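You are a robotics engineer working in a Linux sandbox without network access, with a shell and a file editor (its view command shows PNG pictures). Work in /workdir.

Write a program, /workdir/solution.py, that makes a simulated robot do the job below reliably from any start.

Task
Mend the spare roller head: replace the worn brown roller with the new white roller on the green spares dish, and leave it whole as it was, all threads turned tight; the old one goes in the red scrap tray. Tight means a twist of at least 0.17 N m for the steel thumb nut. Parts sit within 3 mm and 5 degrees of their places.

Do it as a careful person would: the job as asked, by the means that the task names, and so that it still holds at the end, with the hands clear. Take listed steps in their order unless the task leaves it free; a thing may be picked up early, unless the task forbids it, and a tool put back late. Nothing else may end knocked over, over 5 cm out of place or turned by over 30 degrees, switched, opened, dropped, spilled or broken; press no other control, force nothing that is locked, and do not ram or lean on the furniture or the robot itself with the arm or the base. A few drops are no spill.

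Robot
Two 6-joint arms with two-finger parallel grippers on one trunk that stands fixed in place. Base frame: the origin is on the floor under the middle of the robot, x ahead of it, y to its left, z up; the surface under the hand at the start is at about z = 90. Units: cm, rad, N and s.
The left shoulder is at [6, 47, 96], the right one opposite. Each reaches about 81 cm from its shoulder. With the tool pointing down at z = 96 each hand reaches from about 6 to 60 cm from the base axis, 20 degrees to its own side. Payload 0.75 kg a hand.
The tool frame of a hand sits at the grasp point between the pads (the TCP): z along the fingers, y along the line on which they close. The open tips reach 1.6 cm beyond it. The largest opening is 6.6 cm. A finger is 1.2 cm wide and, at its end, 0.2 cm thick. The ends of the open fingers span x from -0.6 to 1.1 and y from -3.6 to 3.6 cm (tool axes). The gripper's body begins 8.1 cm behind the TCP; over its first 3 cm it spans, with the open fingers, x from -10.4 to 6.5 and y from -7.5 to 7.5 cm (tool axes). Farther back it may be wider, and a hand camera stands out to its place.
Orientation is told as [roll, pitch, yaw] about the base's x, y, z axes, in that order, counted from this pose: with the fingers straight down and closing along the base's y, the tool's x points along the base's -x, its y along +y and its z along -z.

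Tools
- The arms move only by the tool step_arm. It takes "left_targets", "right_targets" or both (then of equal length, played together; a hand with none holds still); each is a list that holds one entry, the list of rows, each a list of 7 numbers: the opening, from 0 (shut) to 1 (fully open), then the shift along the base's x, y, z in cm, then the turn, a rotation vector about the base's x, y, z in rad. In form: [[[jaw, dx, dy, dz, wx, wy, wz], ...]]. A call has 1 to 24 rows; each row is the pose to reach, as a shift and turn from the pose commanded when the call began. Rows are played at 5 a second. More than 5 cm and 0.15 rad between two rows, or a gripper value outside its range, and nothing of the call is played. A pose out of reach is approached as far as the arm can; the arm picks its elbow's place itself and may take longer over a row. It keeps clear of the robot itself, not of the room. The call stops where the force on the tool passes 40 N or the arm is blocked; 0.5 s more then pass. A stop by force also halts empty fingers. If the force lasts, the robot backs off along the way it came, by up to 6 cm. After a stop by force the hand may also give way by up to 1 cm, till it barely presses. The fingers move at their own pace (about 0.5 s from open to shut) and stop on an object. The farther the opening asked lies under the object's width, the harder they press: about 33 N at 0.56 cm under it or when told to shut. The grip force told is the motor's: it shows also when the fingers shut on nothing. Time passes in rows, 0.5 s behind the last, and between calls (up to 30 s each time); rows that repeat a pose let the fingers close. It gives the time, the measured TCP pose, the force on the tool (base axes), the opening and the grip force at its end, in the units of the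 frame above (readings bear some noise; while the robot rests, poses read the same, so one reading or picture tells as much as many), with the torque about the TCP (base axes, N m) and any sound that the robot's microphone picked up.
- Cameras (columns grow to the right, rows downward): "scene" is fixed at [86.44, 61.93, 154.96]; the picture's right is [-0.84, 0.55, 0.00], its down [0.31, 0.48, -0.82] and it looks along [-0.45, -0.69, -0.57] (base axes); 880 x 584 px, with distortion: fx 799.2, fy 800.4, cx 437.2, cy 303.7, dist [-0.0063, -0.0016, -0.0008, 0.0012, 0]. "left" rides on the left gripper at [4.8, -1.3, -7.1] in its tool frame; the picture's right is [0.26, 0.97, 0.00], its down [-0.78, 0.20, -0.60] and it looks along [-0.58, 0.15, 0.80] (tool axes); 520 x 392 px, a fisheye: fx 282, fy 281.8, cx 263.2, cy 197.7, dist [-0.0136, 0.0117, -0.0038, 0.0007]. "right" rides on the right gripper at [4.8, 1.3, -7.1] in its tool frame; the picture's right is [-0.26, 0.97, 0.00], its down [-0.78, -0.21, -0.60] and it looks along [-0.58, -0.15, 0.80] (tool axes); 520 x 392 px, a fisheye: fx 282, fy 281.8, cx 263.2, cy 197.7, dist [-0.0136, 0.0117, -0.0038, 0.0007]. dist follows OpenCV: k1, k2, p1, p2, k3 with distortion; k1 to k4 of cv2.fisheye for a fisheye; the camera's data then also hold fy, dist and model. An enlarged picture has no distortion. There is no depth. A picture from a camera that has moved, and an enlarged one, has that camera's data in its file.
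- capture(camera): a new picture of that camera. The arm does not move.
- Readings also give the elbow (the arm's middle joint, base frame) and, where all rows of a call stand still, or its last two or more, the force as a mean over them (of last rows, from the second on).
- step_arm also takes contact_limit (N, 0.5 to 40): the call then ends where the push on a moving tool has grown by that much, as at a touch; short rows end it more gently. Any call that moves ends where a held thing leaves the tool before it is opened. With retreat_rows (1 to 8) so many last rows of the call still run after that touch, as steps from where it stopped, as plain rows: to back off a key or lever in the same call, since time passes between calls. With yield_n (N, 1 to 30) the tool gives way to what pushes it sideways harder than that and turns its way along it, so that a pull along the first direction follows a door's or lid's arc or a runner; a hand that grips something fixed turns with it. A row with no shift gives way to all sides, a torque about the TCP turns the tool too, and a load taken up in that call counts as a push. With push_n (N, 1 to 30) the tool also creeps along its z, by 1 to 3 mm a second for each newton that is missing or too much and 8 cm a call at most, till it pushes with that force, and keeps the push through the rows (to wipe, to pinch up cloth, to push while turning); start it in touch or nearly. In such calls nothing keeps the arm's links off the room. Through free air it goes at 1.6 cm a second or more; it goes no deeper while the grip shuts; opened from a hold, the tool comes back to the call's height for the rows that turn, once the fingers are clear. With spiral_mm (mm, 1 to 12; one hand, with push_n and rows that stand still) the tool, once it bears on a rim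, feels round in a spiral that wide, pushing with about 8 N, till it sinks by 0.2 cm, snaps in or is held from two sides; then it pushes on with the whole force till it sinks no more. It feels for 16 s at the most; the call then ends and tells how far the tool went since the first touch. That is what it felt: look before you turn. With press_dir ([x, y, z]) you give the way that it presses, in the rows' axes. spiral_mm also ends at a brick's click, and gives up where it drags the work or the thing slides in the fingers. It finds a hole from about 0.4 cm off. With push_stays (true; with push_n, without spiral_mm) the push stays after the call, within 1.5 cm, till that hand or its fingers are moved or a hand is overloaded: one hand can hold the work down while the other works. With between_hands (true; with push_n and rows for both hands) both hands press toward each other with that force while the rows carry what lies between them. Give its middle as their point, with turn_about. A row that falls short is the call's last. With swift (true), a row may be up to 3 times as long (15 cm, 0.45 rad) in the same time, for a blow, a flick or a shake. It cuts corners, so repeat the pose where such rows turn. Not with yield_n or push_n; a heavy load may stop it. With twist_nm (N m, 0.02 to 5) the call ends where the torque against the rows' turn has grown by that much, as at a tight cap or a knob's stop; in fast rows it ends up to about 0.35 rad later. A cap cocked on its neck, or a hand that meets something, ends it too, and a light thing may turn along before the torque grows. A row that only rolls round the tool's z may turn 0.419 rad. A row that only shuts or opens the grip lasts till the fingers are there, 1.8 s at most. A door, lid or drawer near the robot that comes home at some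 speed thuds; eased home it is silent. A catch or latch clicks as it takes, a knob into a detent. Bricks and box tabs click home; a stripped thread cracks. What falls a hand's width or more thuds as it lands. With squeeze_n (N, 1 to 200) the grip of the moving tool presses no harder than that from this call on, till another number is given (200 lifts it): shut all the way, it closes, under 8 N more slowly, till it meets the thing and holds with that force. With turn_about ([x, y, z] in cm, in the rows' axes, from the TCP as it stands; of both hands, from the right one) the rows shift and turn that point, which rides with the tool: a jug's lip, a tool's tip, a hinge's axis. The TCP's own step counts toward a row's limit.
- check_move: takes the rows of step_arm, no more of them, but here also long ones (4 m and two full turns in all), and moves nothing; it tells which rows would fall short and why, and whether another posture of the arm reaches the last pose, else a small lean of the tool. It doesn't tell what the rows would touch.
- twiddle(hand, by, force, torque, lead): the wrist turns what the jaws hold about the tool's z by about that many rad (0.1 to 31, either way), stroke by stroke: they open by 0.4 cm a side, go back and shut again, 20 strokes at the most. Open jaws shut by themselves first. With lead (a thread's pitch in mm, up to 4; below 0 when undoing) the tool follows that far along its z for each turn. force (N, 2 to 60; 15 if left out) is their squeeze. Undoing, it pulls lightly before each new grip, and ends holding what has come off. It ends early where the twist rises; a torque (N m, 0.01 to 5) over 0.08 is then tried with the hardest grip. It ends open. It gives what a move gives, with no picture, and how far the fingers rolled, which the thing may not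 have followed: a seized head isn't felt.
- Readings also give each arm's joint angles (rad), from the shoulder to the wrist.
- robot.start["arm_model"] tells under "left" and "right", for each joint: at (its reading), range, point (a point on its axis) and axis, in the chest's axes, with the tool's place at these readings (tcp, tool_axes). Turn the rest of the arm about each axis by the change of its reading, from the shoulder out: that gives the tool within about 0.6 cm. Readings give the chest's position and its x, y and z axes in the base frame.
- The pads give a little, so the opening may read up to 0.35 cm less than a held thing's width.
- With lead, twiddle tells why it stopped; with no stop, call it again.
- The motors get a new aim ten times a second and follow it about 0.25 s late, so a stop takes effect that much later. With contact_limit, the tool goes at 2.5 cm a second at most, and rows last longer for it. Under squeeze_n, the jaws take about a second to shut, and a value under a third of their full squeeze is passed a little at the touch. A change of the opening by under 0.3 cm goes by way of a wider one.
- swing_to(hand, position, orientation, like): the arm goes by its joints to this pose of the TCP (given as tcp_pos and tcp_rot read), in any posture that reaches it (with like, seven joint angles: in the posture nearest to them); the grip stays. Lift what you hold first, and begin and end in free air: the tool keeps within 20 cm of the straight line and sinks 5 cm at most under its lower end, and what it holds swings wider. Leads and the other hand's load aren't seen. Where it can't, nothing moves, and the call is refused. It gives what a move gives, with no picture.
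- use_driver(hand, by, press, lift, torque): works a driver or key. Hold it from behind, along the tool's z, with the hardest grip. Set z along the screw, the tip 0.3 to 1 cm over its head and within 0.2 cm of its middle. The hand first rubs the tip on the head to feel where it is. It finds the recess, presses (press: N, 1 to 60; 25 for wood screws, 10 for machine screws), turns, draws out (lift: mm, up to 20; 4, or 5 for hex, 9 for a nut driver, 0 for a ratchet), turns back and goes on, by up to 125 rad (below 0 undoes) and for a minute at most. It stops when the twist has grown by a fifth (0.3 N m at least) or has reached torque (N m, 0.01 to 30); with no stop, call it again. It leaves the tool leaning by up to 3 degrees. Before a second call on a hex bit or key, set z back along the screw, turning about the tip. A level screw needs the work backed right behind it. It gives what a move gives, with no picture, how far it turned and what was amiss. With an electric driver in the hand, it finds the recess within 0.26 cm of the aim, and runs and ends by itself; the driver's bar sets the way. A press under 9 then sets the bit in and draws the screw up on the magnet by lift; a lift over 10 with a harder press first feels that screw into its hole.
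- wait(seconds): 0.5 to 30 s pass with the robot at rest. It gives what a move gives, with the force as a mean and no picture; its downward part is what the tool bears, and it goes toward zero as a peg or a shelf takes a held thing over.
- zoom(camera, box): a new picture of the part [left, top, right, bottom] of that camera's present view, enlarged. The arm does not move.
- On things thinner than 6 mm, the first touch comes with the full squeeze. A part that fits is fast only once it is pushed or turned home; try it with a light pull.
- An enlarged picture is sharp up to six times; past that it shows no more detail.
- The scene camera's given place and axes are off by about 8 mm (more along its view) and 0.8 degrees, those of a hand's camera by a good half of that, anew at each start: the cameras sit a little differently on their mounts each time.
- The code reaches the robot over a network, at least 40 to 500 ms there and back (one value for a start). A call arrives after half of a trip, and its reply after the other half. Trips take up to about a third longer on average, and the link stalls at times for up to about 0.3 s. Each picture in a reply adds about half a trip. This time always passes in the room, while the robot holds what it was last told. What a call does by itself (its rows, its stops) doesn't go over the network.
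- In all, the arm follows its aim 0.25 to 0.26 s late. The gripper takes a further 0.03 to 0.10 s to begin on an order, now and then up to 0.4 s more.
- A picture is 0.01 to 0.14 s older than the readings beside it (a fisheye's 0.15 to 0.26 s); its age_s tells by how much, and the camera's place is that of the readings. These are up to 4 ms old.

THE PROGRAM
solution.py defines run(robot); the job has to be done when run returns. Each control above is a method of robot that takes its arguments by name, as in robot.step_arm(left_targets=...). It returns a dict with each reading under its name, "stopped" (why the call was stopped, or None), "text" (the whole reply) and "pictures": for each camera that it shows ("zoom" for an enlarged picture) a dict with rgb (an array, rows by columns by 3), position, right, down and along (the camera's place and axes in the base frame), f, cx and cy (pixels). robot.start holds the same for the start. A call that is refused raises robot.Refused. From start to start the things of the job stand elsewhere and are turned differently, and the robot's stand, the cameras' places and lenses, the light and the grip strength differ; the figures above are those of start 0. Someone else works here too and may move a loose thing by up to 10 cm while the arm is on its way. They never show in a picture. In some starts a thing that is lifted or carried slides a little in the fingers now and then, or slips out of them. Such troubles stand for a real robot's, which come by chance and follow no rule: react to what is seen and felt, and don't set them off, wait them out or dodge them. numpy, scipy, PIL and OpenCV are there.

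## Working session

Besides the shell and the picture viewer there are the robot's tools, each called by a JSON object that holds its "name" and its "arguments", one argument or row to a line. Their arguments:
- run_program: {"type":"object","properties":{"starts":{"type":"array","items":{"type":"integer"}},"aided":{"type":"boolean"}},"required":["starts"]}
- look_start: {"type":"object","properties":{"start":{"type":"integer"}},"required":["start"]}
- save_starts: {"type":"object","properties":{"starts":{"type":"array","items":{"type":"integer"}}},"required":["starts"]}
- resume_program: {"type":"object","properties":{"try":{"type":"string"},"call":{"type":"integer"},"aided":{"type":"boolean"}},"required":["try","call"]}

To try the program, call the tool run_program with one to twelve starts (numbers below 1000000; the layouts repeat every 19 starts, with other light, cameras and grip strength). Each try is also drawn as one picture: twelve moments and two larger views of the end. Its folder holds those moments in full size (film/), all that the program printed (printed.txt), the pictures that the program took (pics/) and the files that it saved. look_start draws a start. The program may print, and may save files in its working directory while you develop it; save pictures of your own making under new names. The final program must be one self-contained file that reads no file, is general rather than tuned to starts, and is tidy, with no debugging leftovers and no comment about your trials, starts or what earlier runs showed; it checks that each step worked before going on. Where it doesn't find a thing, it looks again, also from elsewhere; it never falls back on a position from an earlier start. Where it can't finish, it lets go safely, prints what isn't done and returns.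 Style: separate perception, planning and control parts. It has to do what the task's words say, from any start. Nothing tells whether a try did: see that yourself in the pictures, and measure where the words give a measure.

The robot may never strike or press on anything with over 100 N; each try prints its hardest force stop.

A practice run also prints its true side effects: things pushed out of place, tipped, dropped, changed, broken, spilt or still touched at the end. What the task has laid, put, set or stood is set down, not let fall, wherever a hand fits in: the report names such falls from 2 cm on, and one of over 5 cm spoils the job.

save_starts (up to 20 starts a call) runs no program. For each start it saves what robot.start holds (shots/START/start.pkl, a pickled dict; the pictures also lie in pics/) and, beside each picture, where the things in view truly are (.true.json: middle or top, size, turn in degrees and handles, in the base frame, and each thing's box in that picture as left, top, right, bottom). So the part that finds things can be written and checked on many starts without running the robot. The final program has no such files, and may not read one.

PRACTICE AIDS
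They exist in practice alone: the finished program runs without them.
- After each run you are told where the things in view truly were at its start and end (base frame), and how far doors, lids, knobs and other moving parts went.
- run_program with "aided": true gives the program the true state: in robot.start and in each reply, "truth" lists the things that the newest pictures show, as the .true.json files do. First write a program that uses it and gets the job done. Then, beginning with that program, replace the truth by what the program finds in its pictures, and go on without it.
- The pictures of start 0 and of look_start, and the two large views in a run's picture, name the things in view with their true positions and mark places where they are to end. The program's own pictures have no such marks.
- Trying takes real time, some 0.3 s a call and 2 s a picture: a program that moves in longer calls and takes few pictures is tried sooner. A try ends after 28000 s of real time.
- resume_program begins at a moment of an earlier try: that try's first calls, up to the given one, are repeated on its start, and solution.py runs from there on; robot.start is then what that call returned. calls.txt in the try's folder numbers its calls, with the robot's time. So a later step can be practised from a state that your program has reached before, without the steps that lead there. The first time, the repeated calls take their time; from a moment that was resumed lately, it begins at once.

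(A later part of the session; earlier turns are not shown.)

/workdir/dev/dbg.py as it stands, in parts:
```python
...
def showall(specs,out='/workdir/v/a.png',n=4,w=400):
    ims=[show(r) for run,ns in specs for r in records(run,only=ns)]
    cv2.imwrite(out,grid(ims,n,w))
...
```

{"name": "run_program", "arguments": {
  "starts": [2,5,9,13,16,27,3,18],
  "aided": true
}}

```text
start 2: the program ran to its end; ended at 796 s after 264 calls; force stops 0; side effects: none; picture: runs/032_start2/film.png
truly, at the start (base frame, cm): white roller middle [36.3, 2.5, 91.1], turned -154.0 degrees; white roller middle [34.1, 16.8, 94.7], turned -90.0 degrees; black rotor plate middle [33.0, 15.0, 96.8], turned -90.0 degrees; clear head cover middle [33.0, 15.0, 97.0], turned -90.0 degrees; steel thumb nut middle [33.0, 20.2, 98.2], turned -90.0 degrees; steel thumb nut middle [33.0, 9.8, 98.2], turned -90.0 degrees; worn brown roller middle [30.9, 15.0, 94.7], turned -90.0 degrees; red scrap tray top [42.6, -8.2, 90.4], turned -70.0 degrees; green spares dish middle [29.5, 2.5, 90.4], turned -90.0 degrees; spare roller head middle [33.0, 15.0, 94.2], turned -90.0 degrees; red scrap tray middle [42.6, -8.2, 91.2], turned -70.0 degrees; pump plug middle [45.7, -32.7, 107.0], turned -90.0 degrees; memory module middle [63.8, 39.0, 93.3], turned -116.0 degrees; flow cell middle [66.8, 27.2, 94.3], turned -112.0 degrees; memory module middle [62.9, 42.1, 91.9], turned -116.0 degrees; memory module middle [63.5, 40.9, 91.9], turned -116.0 degrees
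truly, at the end (base frame, cm): 
gave up 4 the rotor plate is not where it was

start 5: the program ran to its end; ended at 1446 s after 446 calls; force stops 0; side effects: ph worn on the floor; ph worn was dropped, not set down; picture: runs/032_start5/film.png
truly, at the start (base frame, cm): white roller middle [52.9, 7.2, 91.1], turned 156.0 degrees; black rotor plate middle [48.0, 20.0, 96.8], turned -90.0 degrees; clear head cover middle [48.0, 20.0, 97.0], turned -90.0 degrees; steel thumb nut middle [48.0, 25.2, 98.2], turned -90.0 degrees; steel thumb nut middle [48.0, 14.8, 98.2], turned -90.0 degrees; worn brown roller middle [45.9, 20.0, 94.7], turned -90.0 degrees; red scrap tray top [50.7, -3.1, 90.4], turned -86.0 degrees; spare roller head middle [48.0, 20.0, 94.2], turned -90.0 degrees; green spares dish middle [45.3, 7.8, 90.4], turned -86.0 degrees; pump plug middle [60.7, -27.7, 107.0], turned -90.0 degrees; red scrap tray middle [50.7, -3.1, 91.2], turned -86.0 degrees
truly, at the end (base frame, cm): white roller middle [52.9, 7.2, 91.1], turned 156.0 degrees; white roller middle [48.9, 18.2, 94.7], turned -91.0 degrees; white roller middle [48.9, 21.8, 94.7], turned -91.0 degrees; black rotor plate middle [41.6, 35.0, 91.0], turned -75.0 degrees; clear head cover middle [56.9, 43.2, 90.4], turned 3.0 degrees; steel thumb nut middle [49.3, 34.2, 90.8], turned -39.0 degrees; steel thumb nut middle [55.1, 31.5, 90.8], turned 17.0 degrees; red scrap tray top [50.7, -3.1, 90.4], turned -86.0 degrees; spare roller head middle [47.8, 20.0, 94.2], turned -90.0 degrees; pump plug middle [60.7, -27.7, 107.0], turned -90.0 degrees; green spares dish middle [45.3, 7.8, 90.4], turned -86.0 degrees
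gave up 5 the worn roller is nowhere to be seen

start 9: the program ran to its end; ended at 981 s after 380 calls; force stops 0; side effects: none; picture: runs/032_start9/film.png
truly, at the start (base frame, cm): white roller middle [42.6, 24.7, 91.1], turned -114.0 degrees; white roller middle [49.1, 13.2, 94.7], turned -90.0 degrees; white roller middle [49.1, 16.8, 94.7], turned -90.0 degrees; black rotor plate middle [48.0, 15.0, 96.8], turned -90.0 degrees; clear head cover middle [48.0, 15.0, 97.0], turned -90.0 degrees; steel thumb nut middle [48.0, 20.2, 98.2], turned -90.0 degrees; steel thumb nut middle [48.0, 9.8, 98.2], turned -90.0 degrees; worn brown roller middle [45.9, 15.0, 94.7], turned -90.0 degrees; red scrap tray top [49.9, -11.2, 90.4], turned -110.0 degrees; spare roller head middle [48.0, 15.0, 94.2], turned -90.0 degrees; pump plug middle [60.7, -32.7, 107.0], turned -90.0 degrees; green spares dish middle [46.5, 3.3, 90.4], turned -97.0 degrees
truly, at the end (base frame, cm): white roller middle [42.6, 24.7, 91.1], turned -114.0 degrees; white roller middle [49.1, 13.2, 94.7], turned -90.0 degrees; white roller middle [49.0, 16.8, 94.7], turned -90.0 degrees; black rotor plate middle [48.0, 15.0, 96.8], turned -90.0 degrees; clear head cover middle [49.7, 29.1, 91.9], turned -27.0 degrees; steel thumb nut middle [49.8, 30.2, 90.8], turned -18.0 degrees; steel thumb nut middle [54.8, 32.3, 90.8], turned 41.0 degrees; worn brown roller middle [45.9, 15.0, 94.7], turned -90.0 degrees; red scrap tray top [49.9, -11.2, 90.4], turned -110.0 degrees; pump plug middle [60.7, -32.7, 107.0], turned -90.0 degrees; spare roller head middle [48.0, 15.0, 94.2], turned -90.0 degrees; red scrap tray middle [49.9, -11.2, 91.2], turned -110.0 degrees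; green spares dish middle [46.5, 3.3, 90.4], turned -97.0 degrees
gave up 3 the cover is nowhere to be seen

start 13: the program ran to its end; ended at 2081 s after 659 calls; force stops 0; side effects: none; picture: runs/032_start13/film.png
truly, at the start (base frame, cm): white roller middle [35.1, -0.3, 91.1], turned -5.0 degrees; white roller middle [39.1, 11.8, 94.7], turned -90.0 degrees; black rotor plate middle [38.0, 10.0, 96.8], turned -90.0 degrees; clear head cover middle [38.0, 10.0, 97.0], turned -90.0 degrees; steel thumb nut middle [38.0, 15.2, 98.2], turned -90.0 degrees; steel thumb nut middle [38.0, 4.8, 98.2], turned -90.0 degrees; worn brown roller middle [35.9, 10.0, 94.7], turned -90.0 degrees; red scrap tray top [43.3, -12.4, 90.4], turned -75.0 degrees; green spares dish middle [33.3, -7.0, 90.4], turned -89.0 degrees; spare roller head middle [38.0, 10.0, 94.2], turned -90.0 degrees; red scrap tray middle [43.3, -12.4, 91.2], turned -75.0 degrees; pump plug middle [50.7, -37.7, 107.0], turned -90.0 degrees; laptop memory module middle [63.6, 4.3, 90.5], turned 72.0 degrees; memory module middle [65.1, 6.0, 90.2], turned -99.0 degrees; memory module middle [68.3, 8.7, 90.1], turned -99.0 degrees; flow cell middle [71.8, 22.2, 94.3], turned -112.0 degrees
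truly, at the end (base frame, cm): white roller middle [35.9, 10.0, 94.7], turned -91.0 degrees; white roller middle [39.0, 8.2, 94.7], turned -90.0 degrees; white roller middle [39.0, 11.8, 94.7], turned -90.0 degrees; black rotor plate middle [38.0, 10.0, 96.8], turned 30.0 degrees; clear head cover middle [38.0, 10.0, 97.0], turned -90.0 degrees; steel thumb nut middle [43.2, 21.5, 90.8], turned -100.0 degrees; steel thumb nut middle [67.6, 21.0, 91.3], turned -106.0 degrees; worn brown roller middle [44.1, -11.9, 91.5], turned -164.0 degrees; red scrap tray top [43.3, -12.4, 90.4], turned -75.0 degrees; pump plug middle [50.7, -37.7, 107.0], turned -90.0 degrees; spare roller head middle [38.0, 10.0, 94.2], turned -90.0 degrees; red scrap tray middle [43.3, -12.4, 91.2], turned -75.0 degrees; green spares dish middle [33.3, -7.0, 90.4], turned -89.0 degrees
gave up 9 the thumb nut is not where it was

start 16: the program ran to its end; ended at 960 s after 477 calls; force stops 0; side effects: none; picture: runs/032_start16/film.png
truly, at the start (base frame, cm): white roller middle [38.5, -16.6, 91.1], turned 98.0 degrees; black rotor plate middle [38.0, 5.0, 96.8], turned -90.0 degrees; clear head cover middle [38.0, 5.0, 97.0], turned -90.0 degrees; steel thumb nut middle [38.0, 10.2, 98.2], turned -90.0 degrees; steel thumb nut middle [38.0, -0.2, 98.2], turned -90.0 degrees; worn brown roller middle [35.9, 5.0, 94.7], turned -90.0 degrees; red scrap tray top [46.1, -20.0, 90.4], turned -101.0 degrees; spare roller head middle [38.0, 5.0, 94.2], turned -90.0 degrees; green spares dish middle [32.8, -7.0, 90.4], turned -84.0 degrees; red scrap tray middle [46.1, -20.0, 91.2], turned -101.0 degrees; pump plug middle [50.7, -42.7, 107.0], turned -90.0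 degrees; laptop memory module middle [63.6, -0.7, 90.5], turned 72.0 degrees; memory module middle [65.1, 1.0, 90.2], turned -99.0 degrees
truly, at the end (base frame, cm): white roller middle [35.9, 5.0, 94.7], turned 114.0 degrees; white roller middle [39.0, 3.1, 94.7], turned -91.0 degrees; black rotor plate middle [37.9, 4.9, 96.8], turned -91.0 degrees; clear head cover middle [38.0, 4.9, 97.0], turned -91.0 degrees; steel thumb nut middle [38.0, 10.2, 98.2], turned -83.0 degrees; steel thumb nut middle [37.8, -0.2, 98.2], turned 43.0 degrees; worn brown roller middle [45.9, -19.9, 91.1], turned -107.0 degrees; red scrap tray top [46.2, -19.9, 90.4], turned -101.0 degrees; pump plug middle [50.7, -42.7, 107.0], turned -90.0 degrees; red scrap tray middle [46.2, -19.9, 91.2], turned -101.0 degrees; green spares dish middle [33.0, -6.0, 90.4], turned -95.0 degrees; spare roller head middle [37.9, 5.0, 94.2], turned -91.0 degrees

start 27: the program ran to its end; ended at 940 s after 490 calls; force stops 0; side effects: none; picture: runs/032_start27/film.png
truly, at the start (base frame, cm): white roller middle [56.1, 19.2, 91.1], turned -111.0 degrees; white roller middle [44.1, 11.8, 94.7], turned -90.0 degrees; black rotor plate middle [43.0, 10.0, 96.8], turned -90.0 degrees; clear head cover middle [43.0, 10.0, 97.0], turned -90.0 degrees; steel thumb nut middle [43.0, 15.2, 98.2], turned -90.0 degrees; steel thumb nut middle [43.0, 4.8, 98.2], turned -90.0 degrees; red scrap tray top [42.8, -13.9, 90.4], turned -55.0 degrees; red scrap tray middle [42.8, -13.9, 91.2], turned -55.0 degrees; green spares dish middle [44.0, -2.1, 90.4], turned -90.0 degrees; spare roller head middle [43.0, 10.0, 94.2], turned -90.0 degrees; pump plug middle [55.7, -37.7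, 107.0], turned -90.0 degrees
truly, at the end (base frame, cm): white roller middle [40.7, 10.0, 94.7], turned -102.0 degrees; white roller middle [43.8, 8.2, 94.7], turned -91.0 degrees; white roller middle [43.9, 11.8, 94.7], turned -91.0 degrees; black rotor plate middle [42.9, 10.0, 96.8], turned -90.0 degrees; clear head cover middle [42.9, 9.9, 97.0], turned -91.0 degrees; steel thumb nut middle [42.9, 15.2, 98.2], turned -11.0 degrees; steel thumb nut middle [42.8, 4.8, 98.2], turned -20.0 degrees; worn brown roller middle [43.1, -13.3, 91.5], turned 131.0 degrees; red scrap tray top [42.8, -13.9, 90.4], turned -55.0 degrees; pump plug middle [55.7, -37.7, 107.0], turned -90.0 degrees; red scrap tray middle [42.8, -13.9, 91.2], turned -55.0 degrees; spare roller head middle [42.8, 10.0, 94.2], turned -91.0 degrees; green spares dish middle [44.0, -2.1, 90.4], turned -90.0 degrees

start 3: the program ran to its end; ended at 1658 s after 489 calls; force stops 0; side effects: none; picture: runs/032_start3/film.png
truly, at the start (base frame, cm): white roller middle [41.4, -0.9, 91.1], turned 18.0 degrees; white roller middle [44.1, 8.2, 94.7], turned -90.0 degrees; white roller middle [44.1, 11.8, 94.7], turned -90.0 degrees; black rotor plate middle [43.0, 10.0, 96.8], turned -90.0 degrees; clear head cover middle [43.0, 10.0, 97.0], turned -90.0 degrees; steel thumb nut middle [43.0, 15.2, 98.2], turned -90.0 degrees; steel thumb nut middle [43.0, 4.8, 98.2], turned -90.0 degrees; worn brown roller middle [40.9, 10.0, 94.7], turned -90.0 degrees; red scrap tray top [50.6, -6.7, 90.4], turned -119.0 degrees; green spares dish middle [39.1, -8.5, 90.4], turned -91.0 degrees; spare roller head middle [43.0, 10.0, 94.2], turned -90.0 degrees; red scrap tray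 middle [50.6, -6.7, 91.2], turned -119.0 degrees; pump plug middle [55.7, -37.7, 107.0], turned -90.0 degrees
truly, at the end (base frame, cm): white roller middle [41.4, -0.9, 91.1], turned 18.0 degrees; white roller middle [44.0, 8.2, 94.7], turned -90.0 degrees; white roller middle [44.0, 11.8, 94.7], turned -90.0 degrees; black rotor plate middle [43.0, 10.0, 96.8], turned -90.0 degrees; clear head cover middle [43.0, 10.0, 97.0], turned -90.0 degrees; steel thumb nut middle [43.4, 24.2, 90.8], turned -62.0 degrees; steel thumb nut middle [52.2, -7.2, 91.7], turned -24.0 degrees; worn brown roller middle [40.9, 10.0, 94.7], turned -90.0 degrees; red scrap tray top [51.0, -6.8, 90.4], turned -121.0 degrees; pump plug middle [55.7, -37.7, 107.0], turned -90.0 degrees; spare roller head middle [43.0, 10.0, 94.2], turned -90.0 degrees; green spares dish middle [39.1, -8.5, 90.4], turned -91.0 degrees; red scrap tray middle [51.0, -6.8, 91.2], turned -121.0 degrees
truly, parts that move: right waste cupboard door turns from 0 (shut) to 108 (open) degrees: 0 at the start, 0 to 0 on the way, 0 at the end
gave up 2 the fingers missed the thumb nut

start 18: the program ran to its end; ended at 905 s after 294 calls; force stops 0; side effects: none; picture: runs/032_start18/film.png
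truly, at the start (base frame, cm): white roller middle [35.5, 20.4, 91.1], turned 62.0 degrees; white roller middle [44.1, 18.2, 94.7], turned -90.0 degrees; white roller middle [44.1, 21.8, 94.7], turned -90.0 degrees; black rotor plate middle [43.0, 20.0, 96.8], turned -90.0 degrees; clear head cover middle [43.0, 20.0, 97.0], turned -90.0 degrees; steel thumb nut middle [43.0, 25.2, 98.2], turned -90.0 degrees; steel thumb nut middle [43.0, 14.8, 98.2], turned -90.0 degrees; red scrap tray top [41.9, -4.8, 90.4], turned -96.0 degrees; spare roller head middle [43.0, 20.0, 94.2], turned -90.0 degrees; pump plug middle [55.7, -27.7, 107.0], turned -90.0 degrees; green spares dish middle [40.1, 5.2, 90.4], turned -94.0 degrees
truly, at the end (base frame, cm): white roller middle [35.5, 20.4, 91.1], turned 62.0 degrees; white roller middle [44.1, 18.2, 94.7], turned -90.0 degrees; white roller middle [44.1, 21.8, 94.7], turned -90.0 degrees; black rotor plate middle [49.8, 35.9, 91.9], turned -54.0 degrees; clear head cover middle [55.1, 36.9, 90.4], turned -12.0 degrees; steel thumb nut middle [43.5, 34.6, 90.8], turned -34.0 degrees; steel thumb nut middle [51.5, 23.5, 90.8], turned -39.0 degrees; worn brown roller middle [41.0, 20.0, 94.7], turned -90.0 degrees; red scrap tray top [41.9, -4.8, 90.4], turned -96.0 degrees; pump plug middle [55.7, -27.7, 107.0], turned -90.0 degrees; spare roller head middle [43.0, 20.0, 94.2], turned -90.0 degrees; green spares dish middle [40.1, 5.2, 90.4], turned -94.0 degrees; red scrap tray middle [41.9, -4.8, 91.2], turned -96.0 degrees
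gave up 4 the fingers missed the rotor plate
```

```bash
cd /workdir/runs; for s in 2 9 18; do echo "== $s"; grep -h "STEP\|SETBACK\|DROPPED\|GAVE\|STOP\|SOUND" 032_start$s/log.txt | cut -c1-150; done
```

```text
== 2
STEP 0 find the head, the new roller and the scrap tray | call 0 t 0 real 0
STEP 1 take the thumb nut off | call 32 t 103 real 312
STEP 2 take the thumb nut off | call 77 t 215 real 612
STEP 3 take the cover off | call 127 t 336 real 852
   DROPPED cover [ 35.422  26.448 100.78 ] 0.01
SETBACK the left arm was dropped by harness | call 137 t 357 real 897
STEP 4 take the rotor plate off | call 165 t 413 real 1029
   DROPPED rotor plate [ 44.377  20.924 100.475] 0.0
SETBACK the left arm was dropped by harness | call 177 t 433 real 1066
SETBACK the fingers missed the rotor plate | call 198 t 536 real 1344
SETBACK the rotor plate is not where it was | call 209 t 579 real 1454
SETBACK the rotor plate is not where it was | call 217 t 616 real 1550
SETBACK the rotor plate is not where it was | call 226 t 655 real 1655
SETBACK the fingers missed the rotor plate | call 243 t 710 real 1769
SETBACK the rotor plate is not where it was | call 253 t 745 real 1855
SETBACK the rotor plate is not where it was | call 262 t 788 real 1948
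GAVE UP the rotor plate is not where it was
STEP end | call 262 t 788 real 1948
== 9
STEP 0 find the head, the new roller and the scrap tray | call 0 t 0 real 0
STEP 1 take the thumb nut off | call 27 t 64 real 207
STEP 2 take the thumb nut off | call 74 t 183 real 515
STEP 3 take the cover off | call 120 t 307 real 763
   DROPPED cover [ 49.18   31.152 101.   ] 0.0
SETBACK the left arm was dropped by harness | call 130 t 329 real 807
SETBACK the cover is nowhere to be seen | call 170 t 430 real 1050
SETBACK the cover is nowhere to be seen | call 205 t 526 real 1302
SETBACK the cover is nowhere to be seen | call 240 t 622 real 1544
SETBACK the cover is nowhere to be seen | call 277 t 720 real 1747
SETBACK the cover is nowhere to be seen | call 309 t 797 real 1921
SETBACK the cover is nowhere to be seen | call 347 t 891 real 2107
SETBACK the cover is nowhere to be seen | call 379 t 979 real 2276
GAVE UP the cover is nowhere to be seen
STEP end | call 379 t 979 real 2276
== 18
STEP 0 find the head, the new roller and the scrap tray | call 0 t 0 real 0
STEP 1 take the thumb nut off | call 30 t 91 real 277
STEP 2 take the thumb nut off | call 78 t 221 real 594
   SOUND 130 ['heard: thud']
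   DROPPED thumb nut [52.742 24.37  96.443] 0.0
SETBACK the left arm was dropped by harness | call 131 t 366 real 866
STEP 3 take the cover off | call 137 t 392 real 937
STEP 4 take the rotor plate off | call 153 t 426 real 999
   DROPPED rotor plate [ 42.772  26.817 100.26 ] 0.0
SETBACK the left arm was dropped by harness | call 166 t 450 real 1045
   DROPPED rotor plate [52.692 39.912 94.331] 0.0
SETBACK the left arm was dropped by harness | call 197 t 595 real 1412
SETBACK the fingers missed the rotor plate | call 211 t 655 real 1545
SETBACK the rotor plate is not where it was | call 219 t 694 real 1626
SETBACK the fingers missed the rotor plate | call 238 t 757 real 1735
SETBACK the fingers missed the rotor plate | call 254 t 803 real 1820
SETBACK the fingers missed the rotor plate | call 272 t 852 real 1902
SETBACK the fingers missed the rotor plate | call 291 t 899 real 1978
GAVE UP the fingers missed the rotor plate
STEP end | call 291 t 899 real 1978
```

```bash
cd /workdir/runs; for s in 3 13 5; do echo "== $s"; grep -h "STEP\|SETBACK\|DROPPED\|GAVE\|STOP\|SOUND" 032_start$s/log.txt | cut -c1-130; done
```

```text
== 3
STEP 0 find the head, the new roller and the scrap tray | call 0 t 0 real 0
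STEP 1 take the thumb nut off | call 29 t 87 real 270
STEP 2 take the thumb nut off | call 84 t 216 real 587
   SOUND 126 ['heard: thud']
   DROPPED thumb nut [ 44.274   6.795 100.215] 0.01
SETBACK the left arm was dropped by harness | call 127 t 334 real 798
SETBACK the thumb nut is not where it was | call 189 t 607 real 1482
SETBACK the fingers missed the thumb nut | call 212 t 686 real 1667
SETBACK the thumb nut is not where it was | call 339 t 1122 real 2536
SETBACK the thumb nut is not where it was | call 350 t 1160 real 2604
SETBACK the fingers missed the thumb nut | call 412 t 1389 real 3045
SETBACK the thumb nut does not lie still | call 474 t 1629 real 3485
SETBACK the fingers missed the thumb nut | call 486 t 1651 real 3519
GAVE UP the fingers missed the thumb nut
STEP end | call 486 t 1651 real 3519
== 13
STEP 0 find the head, the new roller and the scrap tray | call 0 t 0 real 0
STEP 1 take the thumb nut off | call 27 t 77 real 247
STEP 2 take the thumb nut off | call 74 t 209 real 588
STEP 3 take the cover off | call 127 t 353 real 876
   DROPPED cover [ 38.995  25.699 100.806] 0.0
SETBACK the left arm was dropped by harness | call 141 t 384 real 925
STEP 4 take the rotor plate off | call 164 t 436 real 1036
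STEP 5 put the worn roller in the scrap tray | call 182 t 469 real 1105
STEP 6 put the new roller on | call 232 t 568 real 1325
STEP 7 put the rotor plate on | call 261 t 624 real 1448
   DROPPED rotor plate [35.507 24.774 94.987] 0.02
SETBACK the left arm was dropped by harness | call 269 t 642 real 1476
   DROPPED rotor plate [52.055 39.89  94.158] 0.01
SETBACK the left arm was dropped by harness | call 309 t 751 real 1712
STEP 8 put the cover on | call 341 t 832 real 1880
STEP 9 screw the thumb nut on tight | call 364 t 879 real 1970
   DROPPED thumb nut [37.676  4.983 99.66 ] 0.0
SETBACK the left arm was dropped by harness | call 376 t 908 real 2016
SETBACK the thumb nut is not where it was | call 415 t 1073 real 2365
SETBACK the thumb nut is not where it was | call 426 t 1121 real 2455
SETBACK the thumb nut is not where it was | call 507 t 1418 real 3009
SETBACK the thumb nut is not where it was | call 518 t 1461 real 3085
SETBACK the thumb nut is not where it was | call 573 t 1703 real 3539
SETBACK the thumb nut is not where it was | call 584 t 1753 real 3626
SETBACK the thumb nut is not where it was | call 657 t 2073 real 4215
GAVE UP the thumb nut is not where it was
STEP end | call 657 t 2073 real 4215
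== 5
STEP 0 find the head, the new roller and the scrap tray | call 0 t 0 real 0
STEP 1 take the thumb nut off | call 32 t 99 real 317
STEP 2 take the thumb nut off | call 77 t 208 real 625
STEP 3 take the cover off | call 126 t 330 real 879
   STOP 140 stopped in row 8 (left hand): the held thing left the tool; the commanded pose is now the measured one
SETBACK the left arm was stopped in row 8 (left hand): the held thing left the tool; the commanded pose is now the measured one | 
SETBACK the fingers missed the cover | call 160 t 401 real 1040
STEP 4 take the rotor plate off | call 188 t 462 real 1196
   DROPPED rotor plate [42.266 35.197 92.002] 0.03
SETBACK the left arm was dropped by harness | call 199 t 487 real 1245
STEP 5 put the worn roller in the scrap tray | call 205 t 523 real 1362
   SOUND 219 ['heard: thud, thud']
   DROPPED worn roller [41.992  8.975 99.243] 0.0
SETBACK the left arm was dropped by harness | call 220 t 546 real 1421
SETBACK the hand cannot get at the worn roller | call 258 t 694 real 1777
SETBACK the worn roller is nowhere to be seen | call 287 t 819 real 2034
SETBACK the worn roller is nowhere to be seen | call 317 t 953 real 2311
SETBACK the worn roller is nowhere to be seen | call 347 t 1082 real 2566
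SETBACK the worn roller is nowhere to be seen | call 380 t 1204 real 2803
SETBACK the worn roller is nowhere to be seen | call 413 t 1321 real 3038
SETBACK the worn roller is nowhere to be seen | call 445 t 1441 real 3261
GAVE UP the worn roller is nowhere to be seen
STEP end | call 445 t 1441 real 3261
```

```bash
cd /workdir/runs; grep -v "^      s" 032_start2/log.txt | sed -n '/DROPPED rotor/,$p' | cut -c1-230 | head -70
```

```text
   DROPPED rotor plate [ 44.377  20.924 100.475] 0.0
   truth#162 roller(36.3,2.5,91.1)/-154/0 roller(34.0,16.8,94.7)/-90/0 plate(33.0,15.0,96.8)/-90/0 cover(41.4,38.2,90.5)/-11/180 nut(37.0,27.6,90.8)/-99/0 nut(44.1,13.7,90.8)/-54/0 brown(30.9,15.0,94.7)/-90/0
SETBACK the left arm was dropped by harness | call 177 t 433 real 1066
      fit same 0.69 609
      fit resting 0.29 551 tilt 1.02
      fit leaning 0.56 549 tilt 1.09 z 88.12
   part rotor plate sup 0.69 609 tilt 1.05 [53.255 18.984 93.244] [-0.292  0.719  0.395  0.001  0.021 -0.003] [47. 48. 50.] #36
      fit same 0.23 541
      fit resting 0.49 498 tilt 1.23
      fit leaning 0.49 498 tilt 1.23 z 90.37
   part rotor plate sup 0.49 498 tilt 1.23 [53.76  20.172 93.256] [ 0.435  1.19   0.164  1.91  -0.036  0.872] [38.5 38.  39. ] #37
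      fit same 0.49 505
      fit resting 0.50 487 tilt 1.00
      fit leaning 0.76 630 tilt 2.19 z 92.20
   part rotor plate sup 0.76 630 tilt 2.19 [50.647 21.562 94.336] [-0.827  0.998  2.536  1.636  1.502 -2.202] [191. 185. 184.] #39
      fit same 0.24 490
      fit resting 0.30 539 tilt 0.99
      fit leaning 0.63 579 tilt 1.08 z 92.30
   part rotor plate sup 0.63 579 tilt 1.08 [51.643 21.967 95.308] [-0.613  0.513 -0.025 -1.467 -1.556  2.199] [169. 162. 162.] #40
   grasp rotor plate left roll 0.44 lean 0.00 crowd 0.00 strain 0.07
      fit same 0.50 531
      fit resting 0.43 489 tilt 1.19
      fit leaning 0.64 567 tilt 1.14 z 92.03
   part rotor plate sup 0.64 567 tilt 1.14 [52.135 21.951 95.071] [ 0.467 -0.014 -0.185  0.004  0.06   0.001] [172. 166. 157.] #41
   gripped rotor plate 0.0 25.8
   truth#162 roller(36.3,2.5,91.1)/-154/0 roller(34.0,16.8,94.7)/-90/0 plate(33.0,15.0,96.8)/-90/0 cover(41.4,38.2,90.5)/-11/180 nut(37.0,27.6,90.8)/-99/0 nut(44.1,13.7,90.8)/-54/0 brown(30.9,15.0,94.7)/-90/0
SETBACK the fingers missed the rotor plate | call 198 t 536 real 1344
      fit same 0.69 561
      fit resting 0.68 562 tilt 1.19
      fit leaning 0.77 574 tilt 1.18 z 92.12
   part rotor plate sup 0.69 561 tilt 1.19 [55.331 48.552 93.533] [-0.572 -1.297  0.551  0.001  0.001 -0.005] [65. 64. 67.] #43
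      fit same 0.71 562
      fit leaning 0.73 643 tilt 1.17 z 91.78
   part rotor plate sup 0.71 562 tilt 1.18 [55.007 44.464 93.566] [-0.524 -0.474  0.567  0.     0.     0.   ] [72. 70. 74.] #44
      fit same 0.54 544
      fit resting 0.73 585 tilt 1.22
   part rotor plate sup 0.73 585 tilt 1.22 [55.044 44.998 93.245] [ 0.026  0.531 -0.292  0.002  0.032  0.004] [73. 73. 77.] #45
   grasp rotor plate left roll -0.03 lean 0.23 crowd 0.00 strain 0.24
      fit same 0.24 535
      fit resting 0.25 495 tilt 1.21
      fit leaning 0.32 453 tilt 1.68 z 91.26
   part rotor plate sup 0.32 453 tilt 1.68 [53.873 46.204 94.101] [ 0.657  1.054  1.293 -0.741 -1.062  2.731] [125. 120. 109.] #46
   truth#162 roller(36.3,2.5,91.1)/-154/0 roller(34.0,16.8,94.7)/-90/0 plate(33.0,15.0,96.8)/-90/0 cover(41.4,38.2,90.5)/-11/180 nut(37.0,27.6,90.8)/-99/0 nut(44.1,13.7,90.8)/-54/0 brown(30.9,15.0,94.7)/-90/0
SETBACK the rotor plate is not where it was | call 209 t 579 real 1454
      fit same 0.63 569
      fit resting 0.31 549 tilt 1.24
      fit leaning 0.64 606 tilt 1.30 z 89.56
   part rotor plate sup 0.63 569 tilt 1.29 [54.591 38.742 92.701] [-0.342  0.05  -0.12   1.996 -0.126  0.615] [ 98.  98. 105.] #48
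      fit same 0.62 567
      fit resting 0.30 549 tilt 1.25
      fit leaning 0.77 541 tilt 1.33 z 90.87
   part rotor plate sup 0.77 541 tilt 1.33 [54.236 39.698 93.919] [-0.753 -0.299  0.933  2.085 -0.107  0.595] [74. 73. 76.] #49
      fit same 0.28 492
      fit resting 0.73 519 tilt 1.20
   part rotor plate sup 0.73 519 tilt 1.20 [54.532 40.87  93.562] [ 0.334  1.164 -0.477 -2.069  0.068 -0.651] [71. 71. 75.] #50
   grasp rotor plate left roll 0.06 lean 0.22 crowd 0.00 strain 0.22
      fit same 0.27 535
      fit resting 0.24 503 tilt 1.19
      fit leaning 0.37 509 tilt 1.27 z 91.31
   part rotor plate sup 0.37 509 tilt 1.27 [54.204 41.026 94.37 ] [-0.349  0.166  0.871  0.02   0.069 -0.005] [65. 64. 68.] #51
   truth#162 roller(36.3,2.5,91.1)/-154/0 roller(34.0,16.8,94.7)/-90/0 plate(33.0,15.0,96.8)/-90/0 cover(41.4,38.2,90.5)/-11/180 nut(37.0,27.6,90.8)/-99/0 nut(44.1,13.7,90.8)/-54/0 brown(30.9,15.0,94.7)/-90/0
SETBACK the rotor plate is not where it was | call 217 t 616 real 1550
      fit same 0.63 566
      fit resting 0.31 547 tilt 1.23
      fit leaning 0.75 544 tilt 1.31 z 90.13
   part rotor plate sup 0.75 544 tilt 1.31 [54.425 36.786 93.181] [-0.496 -0.189  0.412  2.167 -0.121  0.651] [74. 73. 76.] #53
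      fit same 0.47 494
      fit resting 0.74 521 tilt 1.21
   part rotor plate sup 0.74 521 tilt 1.21 [54.661 38.249 93.079] [ 0.265  1.46  -0.191 -2.157  0.097 -0.686] [69. 67. 71.] #54
   grasp rotor plate left roll 0.11 lean 0.23 crowd 0.00 strain 0.25
```

```bash
cd /workdir/dev; sed -n '/^class Eye/,$p' m38_eye.py; sed -n '60,$p' m36_view.py
```

```text
class Eye:
    """A hand's camera. It takes pictures from where the arm is."""

    def __init__(self, arm, scene):
        self.arm, self.scene = arm, scene

    def hand_in_front(self, margin=0.1):
        arm = self.arm
        load = [(arm.load.shape(), arm.mount @ arm.hold, margin)] if arm.load else []
        return [(finger_shape(arm.opening), arm.mount, margin), *load]

    def all_in_front(self, without=None):
        """What may hide things, as (solids, pose in the camera's frame, margin)."""
        back = inverse(self.arm.camera)
        bodies = [] if self.scene.head_lost else self.scene.bodies(without)
        return self.hand_in_front(0.15) + [(solids, back @ place, 0.1) for solids, place in bodies]

    def view(self, contrast=1.0):
        """A view of the bench; with a calibrated arm it also goes into the map of bare places."""
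        arm, scene = self.arm, self.scene
        view = View(arm.capture(contrast), arm.camera, self.hand_in_front(0.2))
        if arm.calibration.lessons:
            scene.bare = (scene.bare | view.bare) & ~(view.seen & view.vivid)
        return view

    def sight_fingers(self):
        arm = self.arm
        picture = arm.zoom(np.array([0, 0, 10.0]), 6.0)
        return fit_fingers(picture, inverse(picture.place) @ arm.reading)

    def spot_head(self):
        scene = self.scene
        place = find_head(self.view(), scene.head_solids())
        if place is not None:
            scene.head, scene.head_touched = upright(*place[:2, 3], BENCH_Z, yaw_of(place)), True
        return place is not None

    def sight_head(self):
        """Correct the arm's calibration by the head, or the head's pose if that may have changed."""
        arm, scene = self.arm, self.scene
        fit = fit_head(arm.capture(), scene.head_solids(), inverse(arm.camera) @ scene.head,
                       apply(inverse(scene.head), arm.tool[:3, 3]), self.hand_in_front())
        scene.head_lost = fit is None
        if fit is None:
            raise Setback("the roller head is not where it was")

        def follow():
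            seen = arm.camera @ fit.place
            scene.head, scene.head_touched = upright(*seen[:2, 3], BENCH_Z, yaw_of(seen)), False

        error = pose_error(arm.camera @ fit.place, scene.head)
        say('   head sup %.2f %d' % (fit.support, fit.count), error[:3], np.degrees(error[3:]), scene.head_touched)
        moved = scene.head_touched or (arm.calibration.lessons > 2 and np.linalg.norm(error * (1, 1, 0, 0, 0, 15)) > 0.8)
        if moved:
            follow()
        tool = inverse(fit.place) @ arm.mount
        carry, doubt = adjoint(inverse(tool)), fit.covariance + moved * np.diag([4.0, 4.0, 0, 0, 0, 0.02])
        arm.calibration.learn(arm.joints, arm.reading, scene.head @ tool, carry @ doubt @ carry.T)
        if moved:
            follow()
        return fit.place

    def sight_seat(self, part):
        """Tell whether a part is on its pins or stud, and note how far above its seat."""
        scene, head = self.scene, self.sight_head()
        seat, others = head @ part.seat, self.hand_in_front() + [(scene.head_solids(part), head, 0.0)]
        picture = self.arm.zoom(part.middle(seat), part.radius + 2.0, part.contrast)
        fit = fit_on_seat(picture, part, seat, others)
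        say('   seat', part.name, 'sup %.2f' % fit.support, fit.count, as_vector(inverse(seat) @ fit.place), colour_of(picture, part, fit.place, others))
        if fit.support < 0.4 or not part.may_be(colour_of(picture, part, fit.place, others)):
            return False
        part.seated, part.lost, part.rise = True, False, max((inverse(seat) @ fit.place)[2, 3], 0.0)
        return True

    def sight_worn_roller(self):
        """Tell whether just one of the head's rollers is brown, and note which."""
        scene, head = self.scene, self.sight_head()
        picture = self.arm.zoom(apply(head, UP * PLATE_SEAT), 5.0)
        brown = [roller for roller in scene.rollers if is_brown(colour_of(
            picture, roller, head @ roller.seat, self.hand_in_front() + [(scene.head_solids(roller), head, 0.0)]))]
        if len(brown) == 1:
            scene.worn = brown[0]
            scene.worn.name, scene.worn.may_be, scene.new.seat = "worn roller", is_brown, scene.worn.seat
        return len(brown) == 1

    def examine(self, part, place, doubt):
        """How well a part matches an enlarged picture of a place, from 0 to 1, and its pose there."""
        arm, scene, others = self.arm, self.scene, self.all_in_front(part)
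        picture = arm.zoom(part.middle(inverse(arm.camera) @ place), part.radius + 1.5 + doubt, part.contrast)
        fit = fit_part(View(picture, arm.camera, others), part, place, doubt)
        seen = part.aligned(arm.camera @ fit.place, pose(rotation=turn((0, -0.3, 0))) if part.lost else place)
        say('   part', part.name, 'sup %.2f' % fit.support, fit.count, 'tilt %.2f' % tilt_of(seen), part.middle(seen), pose_error(seen, place), colour_of(picture, part, fit.place, others))
        middle = part.middle(seen)
        possible = (fit.count > 50 * part.radius + 20 and room(middle, scene.bodies(part)) > 0.2
                    and scene.bench()[cell_of(middle)] and part.may_be(colour_of(picture, part, fit.place, others)))
        return fit.support * possible, levelled(seen) if tilt_of(seen) < 0.08 else seen

    def sight_part(self, part, least=0.45):
        """Tell whether a part is about where it is thought to be, and note exactly where."""
        support, seen = self.examine(part, part.place, 1.2)
        part.lost = support < least
        if part.lost:
            part.misses.append(part.middle(part.place))
        else:
            part.place = seen
        return not part.lost

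    def suspects(self, part, view, on_head):
        """Where a part may be in a view, as (pose, how far off that may be, what else speaks for it)."""
        scene, view.others = self.scene, self.all_in_front(part)
        bodies, around = scene.bodies(part), share_near(scene.bare, part.radius + 4).clip(max=0.5)
        if isinstance(part, Cover):
            yield from ((place, 3.0, 0.2) for place in tinted_places(view, scene.bench()))
        else:
            yield from ((place, 0.8, 0.2 * around[cell_of(part.middle(place))])
                        for place in likely_places(view, part, scene.bench()) if room(part.middle(place), bodies) > 0)
        if on_head:
            yield from ((place, 0.8, 0.05)
                        for place in likely_perches(view, part, scene.head) if room(part.middle(place), bodies) > 0)

    def spot_part(self, part, view, on_head=False):
        """What looks like a part in a view, as (score, pose)."""
        finds = []
        for place, doubt, credit in self.suspects(part, view, on_head):
            support, seen = self.examine(part, place, doubt)
            if support > 0.45:
                finds.append((support + credit, seen))
            if support + credit > 0.78:
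                break
        return finds

    def sight_tray(self):
        """Tell whether the tray is seen, and note where."""
        tray = find_tray(self.view())
        if tray is not None:
            self.scene.tray = tray
        return tray is not None

    def vivid_share(self, point, radius):
        """How much of what is seen around a point has a strong colour, as the tray and the dish have."""
        view = self.view()
        near = view.seen & (distance_to(point) < radius)
        say('   vivid', near.sum(), view.vivid[near].sum())
        return view.vivid[near].sum() / max(near.sum(), 1)

    def sight_load(self):
        """Tell whether the load is seen in the fingers, and note how it sits there."""
        arm, part = self.arm, self.arm.load
        picture = arm.zoom(part.middle(arm.mount @ arm.hold), part.radius + 1.5, part.contrast)
        fit = fit_load(picture, part, arm.hold, arm.mount, [(finger_shape(arm.opening), arm.mount, 0.08)])
        say('   load', part.name, 'sup %.2f' % fit.support, fit.count, as_vector(inverse(arm.mount @ arm.hold) @ fit.place), arm.opening)
        if fit.support > 0.3:
            arm.hold = inverse(arm.mount) @ fit.place
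        return fit.support > 0.3
        near = picture.contains(pixels) & (np.linalg.norm(points, axis=-1) < 1.8 * (camera[2, 3] - BENCH_Z))
        self.seen = near.copy()
        self.seen[near] = self.in_sight(points[near])
        self.colours = picture.sample(cv2.GaussianBlur(picture.rgb, (0, 0), 0.8), pixels)
        self.vivid = self.colours.min(-1) < 0.55 * self.colours.max(-1)
        self.bare, self.tinted = (self.seen & cells for cells in self.bench_colours())

    def in_sight(self, points):
        """Which of some points in the camera's frame nothing known hides."""
        free = np.ones(len(points), bool)
        for solids, place, margin in self.others:
            back = inverse(place)
            free &= ~hidden(apply(back, points), back[:3, 3], solids, margin)
        return free

    def unexplained(self, level):
        """A mask of the pixels that show neither a known body's edge nor what of it stands above a level."""
        picture, size = self.picture, (self.picture.width, self.picture.height)
        grid = np.stack(np.meshgrid(*(np.arange(1.5, side, 4) for side in size)), -1)
        rays = picture.rays(grid)
        fall = np.maximum(-rays @ self.camera[2, :3], 0.1)
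        free = self.in_sight((rays * (self.camera[2, 3] - level) / fall[..., None]).reshape(-1, 3)).reshape(fall.shape)
        free &= picture.contains(grid, 0) & (fall > 0.55)
        mask = cv2.erode(cv2.resize(free.astype(np.float32), size), np.ones((5, 5)))
        for solids, place, _ in self.others:
            pixels = picture.project(apply(place, visible_edges(solids, place, (), 0.1)[0]))
            for column, row in pixels[picture.contains(pixels)].round():
                cv2.circle(mask, (int(column), int(row)), 2, 0, -1)
        return mask

    def bench_colours(self):
        """Smooth cells with the hue of the large pale surface or glare on it; and those a little darker and bluer."""
        tones = np.log(self.colours.astype(np.float32) + 8)
        smooth = cv2.morphologyEx(tones, cv2.MORPH_GRADIENT, np.ones((3, 3))).max(-1) < 0.15
        pale = tones[self.seen & smooth & ~self.vivid & (self.colours.max(-1) > 120)]
        if len(pale) < 100:
            return False, False
        warmth = pale[:, 0] - pale[:, 2]
        change = tones - np.median(pale[warmth >= np.median(warmth)], axis=0)
        bare = ((np.ptp(change, axis=-1) < 0.1) & (change.min(-1) > -0.5)) | (change.min(-1) > -0.04)
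        red, green, blue = np.moveaxis(change, -1, 0)
        return smooth & bare, smooth & (-0.5 < red) & (red < -0.02) & (blue > red + 0.09) & (green > red + 0.025)

    def spots(self, wanted, step):
        """One point for each square of the bench that holds some wanted cells in view."""
        points = CELLS[wanted & self.seen]
        _, square, counts = np.unique(points // step, axis=0, return_inverse=True, return_counts=True)
        return [points[square.ravel() == k].mean(0) for k in np.flatnonzero(counts > 8)]

    def scan(self, shape, stances, wanted, step, keep, **options):
        """The likeliest poses, in the base frame, of a body on the wanted cells."""
        back = inverse(self.camera)
        guesses = [back @ pose(spot) @ stance for spot in self.spots(wanted, step) for stance in stances]
        places = search_edges(self.picture, shape, guesses, 0.7 * step, self.others, keep, up=back[:3, 2], **options)
        return [self.camera @ place for place in places]


def find_head(view, solids):
    """The pose, in the base frame, of the head: a dull block with bare bench around it."""
    fits = []
    bench = view.seen & surrounded_by(share_near(view.bare, 2.0) > 0.9, 2.4)
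    for middle in peaks(share_near(bench & ~view.bare & ~view.vivid, 4), 0.5, 10, 2):
        stances = turned(np.eye(4), np.pi, np.pi / 16)
        for block in view.scan(solids[:2], stances, distance_to(middle) < 4.5, 5.0, 3, spacing=0.5, blur=2.5):
            guesses = [inverse(view.camera) @ block @ upright(0, 0, 0, yaw) for yaw in (0, np.pi)]
            fits += [fit_head(view.picture, solids, guess, UP * BLOCK_TOP, view.others) for guess in guesses]
    best = max(filter(None, fits), key=lambda fit: fit.merit, default=None)
    say('   find_head', best and round(best.merit))
    return view.camera @ best.place if best and best.merit > 130 else None


def find_tray(view):
    """The pose, in the base frame, of a red box of the tray's size."""
    red, shape, best = is_red(view.colours) & view.seen, tray_shape(), None
    for place in view.scan(shape, turned(np.eye(4), np.pi, np.pi / 16), share_near(red, 2.0) > 0.7, 4.0, 3, blur=2.0):
        guess = inverse(view.camera) @ place
        fit = fit_edges([view.picture], shape, guess, guess, (1, 1, 0.3, 0.01, 0.01, 0.2), view.others, reach=0.03)
        say('   tray fit %.2f %d' % (fit.support, fit.count), (view.camera @ fit.place)[:3, 3])
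        if fit.support > 0.45 and fit.count > 120 and (best is None or fit.support > best.support):
            best = fit
    if best is None:
        return None
    eye, seen = view.camera[:3, 3], view.camera @ best.place
    return upright(*(eye + (seen[:3, 3] - eye) * (eye[2] - BENCH_Z) / (eye[2] - seen[2, 3])), yaw_of(seen))


def spread_out(view, part, places, most):
    """The first few of some poses of a part that lie on different lines of sight."""
    eye, kept = view.camera[:3, 3], []
    for place in places:
        ray = unit(part.middle(place) - eye)
        if len(kept) < most and all(np.linalg.norm(np.cross(part.middle(other) - eye, ray)) > 1.2 for other in kept):
            kept.append(place)
    return kept


def likely_places(view, part, bench):
    """Poses, in the base frame, at which a part may rest on the bench."""
    back, shape, mask = inverse(view.camera), part.shape(), view.unexplained(BENCH_Z + part.height)
    stances = [stance for tilt in part.tilts for stance in part.stances(tilt)]
    found = view.scan(shape, stances, bench, 5.0, 200, spacing=0.15, blur=0.9, mask=mask)
    rough = spread_out(view, part, [place for place in found if bench[cell_of(part.middle(place))]], 15)
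    fits = [fit_resting(view.picture, shape, back @ place, back[:3, 2], view.others) for place in rough]
    fits = [fit for fit in fits if fit.support > 0.4 and part.may_be(colour_of(view.picture, part, fit.place, view.others))]
    return spread_out(view, part, [view.camera @ fit.place for fit in sorted(fits, key=lambda fit: -fit.merit)], 3)


def tinted_places(view, bench):
    """Rough poses, in the base frame, of the clear cover: oblong patches that tint the bench."""
    tinted, places = view.tinted & (share_near(bench, 3.5) > 0.999), []
    tinted[tinted] = view.in_sight(apply(inverse(view.camera), CELLS[tinted]))
    tinted &= share_near(tinted, 0.8) > 0.6
    for middle in peaks(share_near(tinted, 3.0), 0.2, 10, 2):
        points = CELLS[tinted & (distance_to(middle) < 10)]
        across = np.linalg.eigh(np.cov(points[:, :2].T))[1][:, 0]
        places.append(upright(*points.mean(0), np.arctan2(across[1], across[0])))
    return places


def likely_perches(view, part, head):
    """Poses, in the base frame, at which a part may lie on the head or lean on it."""
    back, shape = inverse(view.camera), part.shape()
    found = search_edges(view.picture, shape, [back @ head @ perch for perch in part.perches()], 9.0, keep=200,
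                         spacing=2 * part.grain, blur=1.2, mask=view.unexplained(BENCH_Z + 10))
    rough = [view.camera @ place for place in found]
    fits = [fit_leaning(view.picture, shape, back @ place, view.others) for place in spread_out(view, part, rough, 12)]
    return spread_out(view, part, [view.camera @ fit.place for fit in sorted(fits, key=lambda fit: -fit.merit)], 4)


def fit_part(view, part, place, doubt):
    """The fit of a part within about `doubt` of a place in the base frame: posed as there, or else in any way."""
    picture, shape, others, back = view.picture, part.shape(), view.others, inverse(view.camera)
    middle, up, level = part.middle(place), back[:3, 2], part.lowest(place)
    level = BENCH_Z if level < BENCH_Z + 0.7 else level

    def found(guesses, keep, **options):
        return search_edges(picture, shape, [back @ g for g in guesses], doubt, others, keep, part.grain, **options)

    def better(fit, other, lead):
        return other if other.support > fit.support + lead and other.count > 0.5 * fit.count else fit

    fit = best_fit(fit_resting(picture, shape, guess, up, others) for guess in [back @ place, *found([place], 2, up=up)])
    say('      fit same %.2f %d' % (fit.support, fit.count))
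    if fit.support < 0.7:
        spot = pose((*middle[:2], level))
        guesses = [guess for tilt in part.tilts for guess in found([spot @ s for s in part.stances(tilt)], 3, up=up)]
        other = best_fit(fit_resting(picture, shape, guess, up, others) for guess in guesses)
        say('      fit resting %.2f %d tilt %.2f' % (other.support, other.count, tilt_of(view.camera @ other.place)))
        fit = better(fit, other, 0.03)
    if fit.support < (0.62 if level == BENCH_Z and tilt_of(place) < 0.08 and not part.lost else 0.72):
        leaning = [pose(middle) @ attitude for attitude in part.attitudes()]
        guesses = found([raised(guess, max(BENCH_Z - part.lowest(guess), 0)) for guess in leaning], 6)
        other = best_fit(fit_leaning(picture, shape, guess, others) for guess in [fit.place, *guesses])
        say('      fit leaning %.2f %d tilt %.2f z %.2f' % (other.support, other.count, tilt_of(view.camera @ other.place), part.lowest(view.camera @ other.place)))
        if part.lowest(view.camera @ other.place) > BENCH_Z - 0.8:
            fit = better(fit, other, 0.08)
    return fit
```

```bash
cd /workdir/dev; cat > /tmp/s.py <<'EOF'
exec(open('dbg.py').read())
showall([('032_start2',[35,36,37,39,43,45,48,50])],n=4,w=380)
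EOF
python /tmp/s.py; ls ../runs/032_start2/film | head -20
```

```text
00_0s.png
01_36s.png
02_79s.png
03_115s.png
04_149s.png
05_190s.png
06_237s.png
07_297s.png
08_371s.png
09_509s.png
10_645s.png
11_796s.png
```

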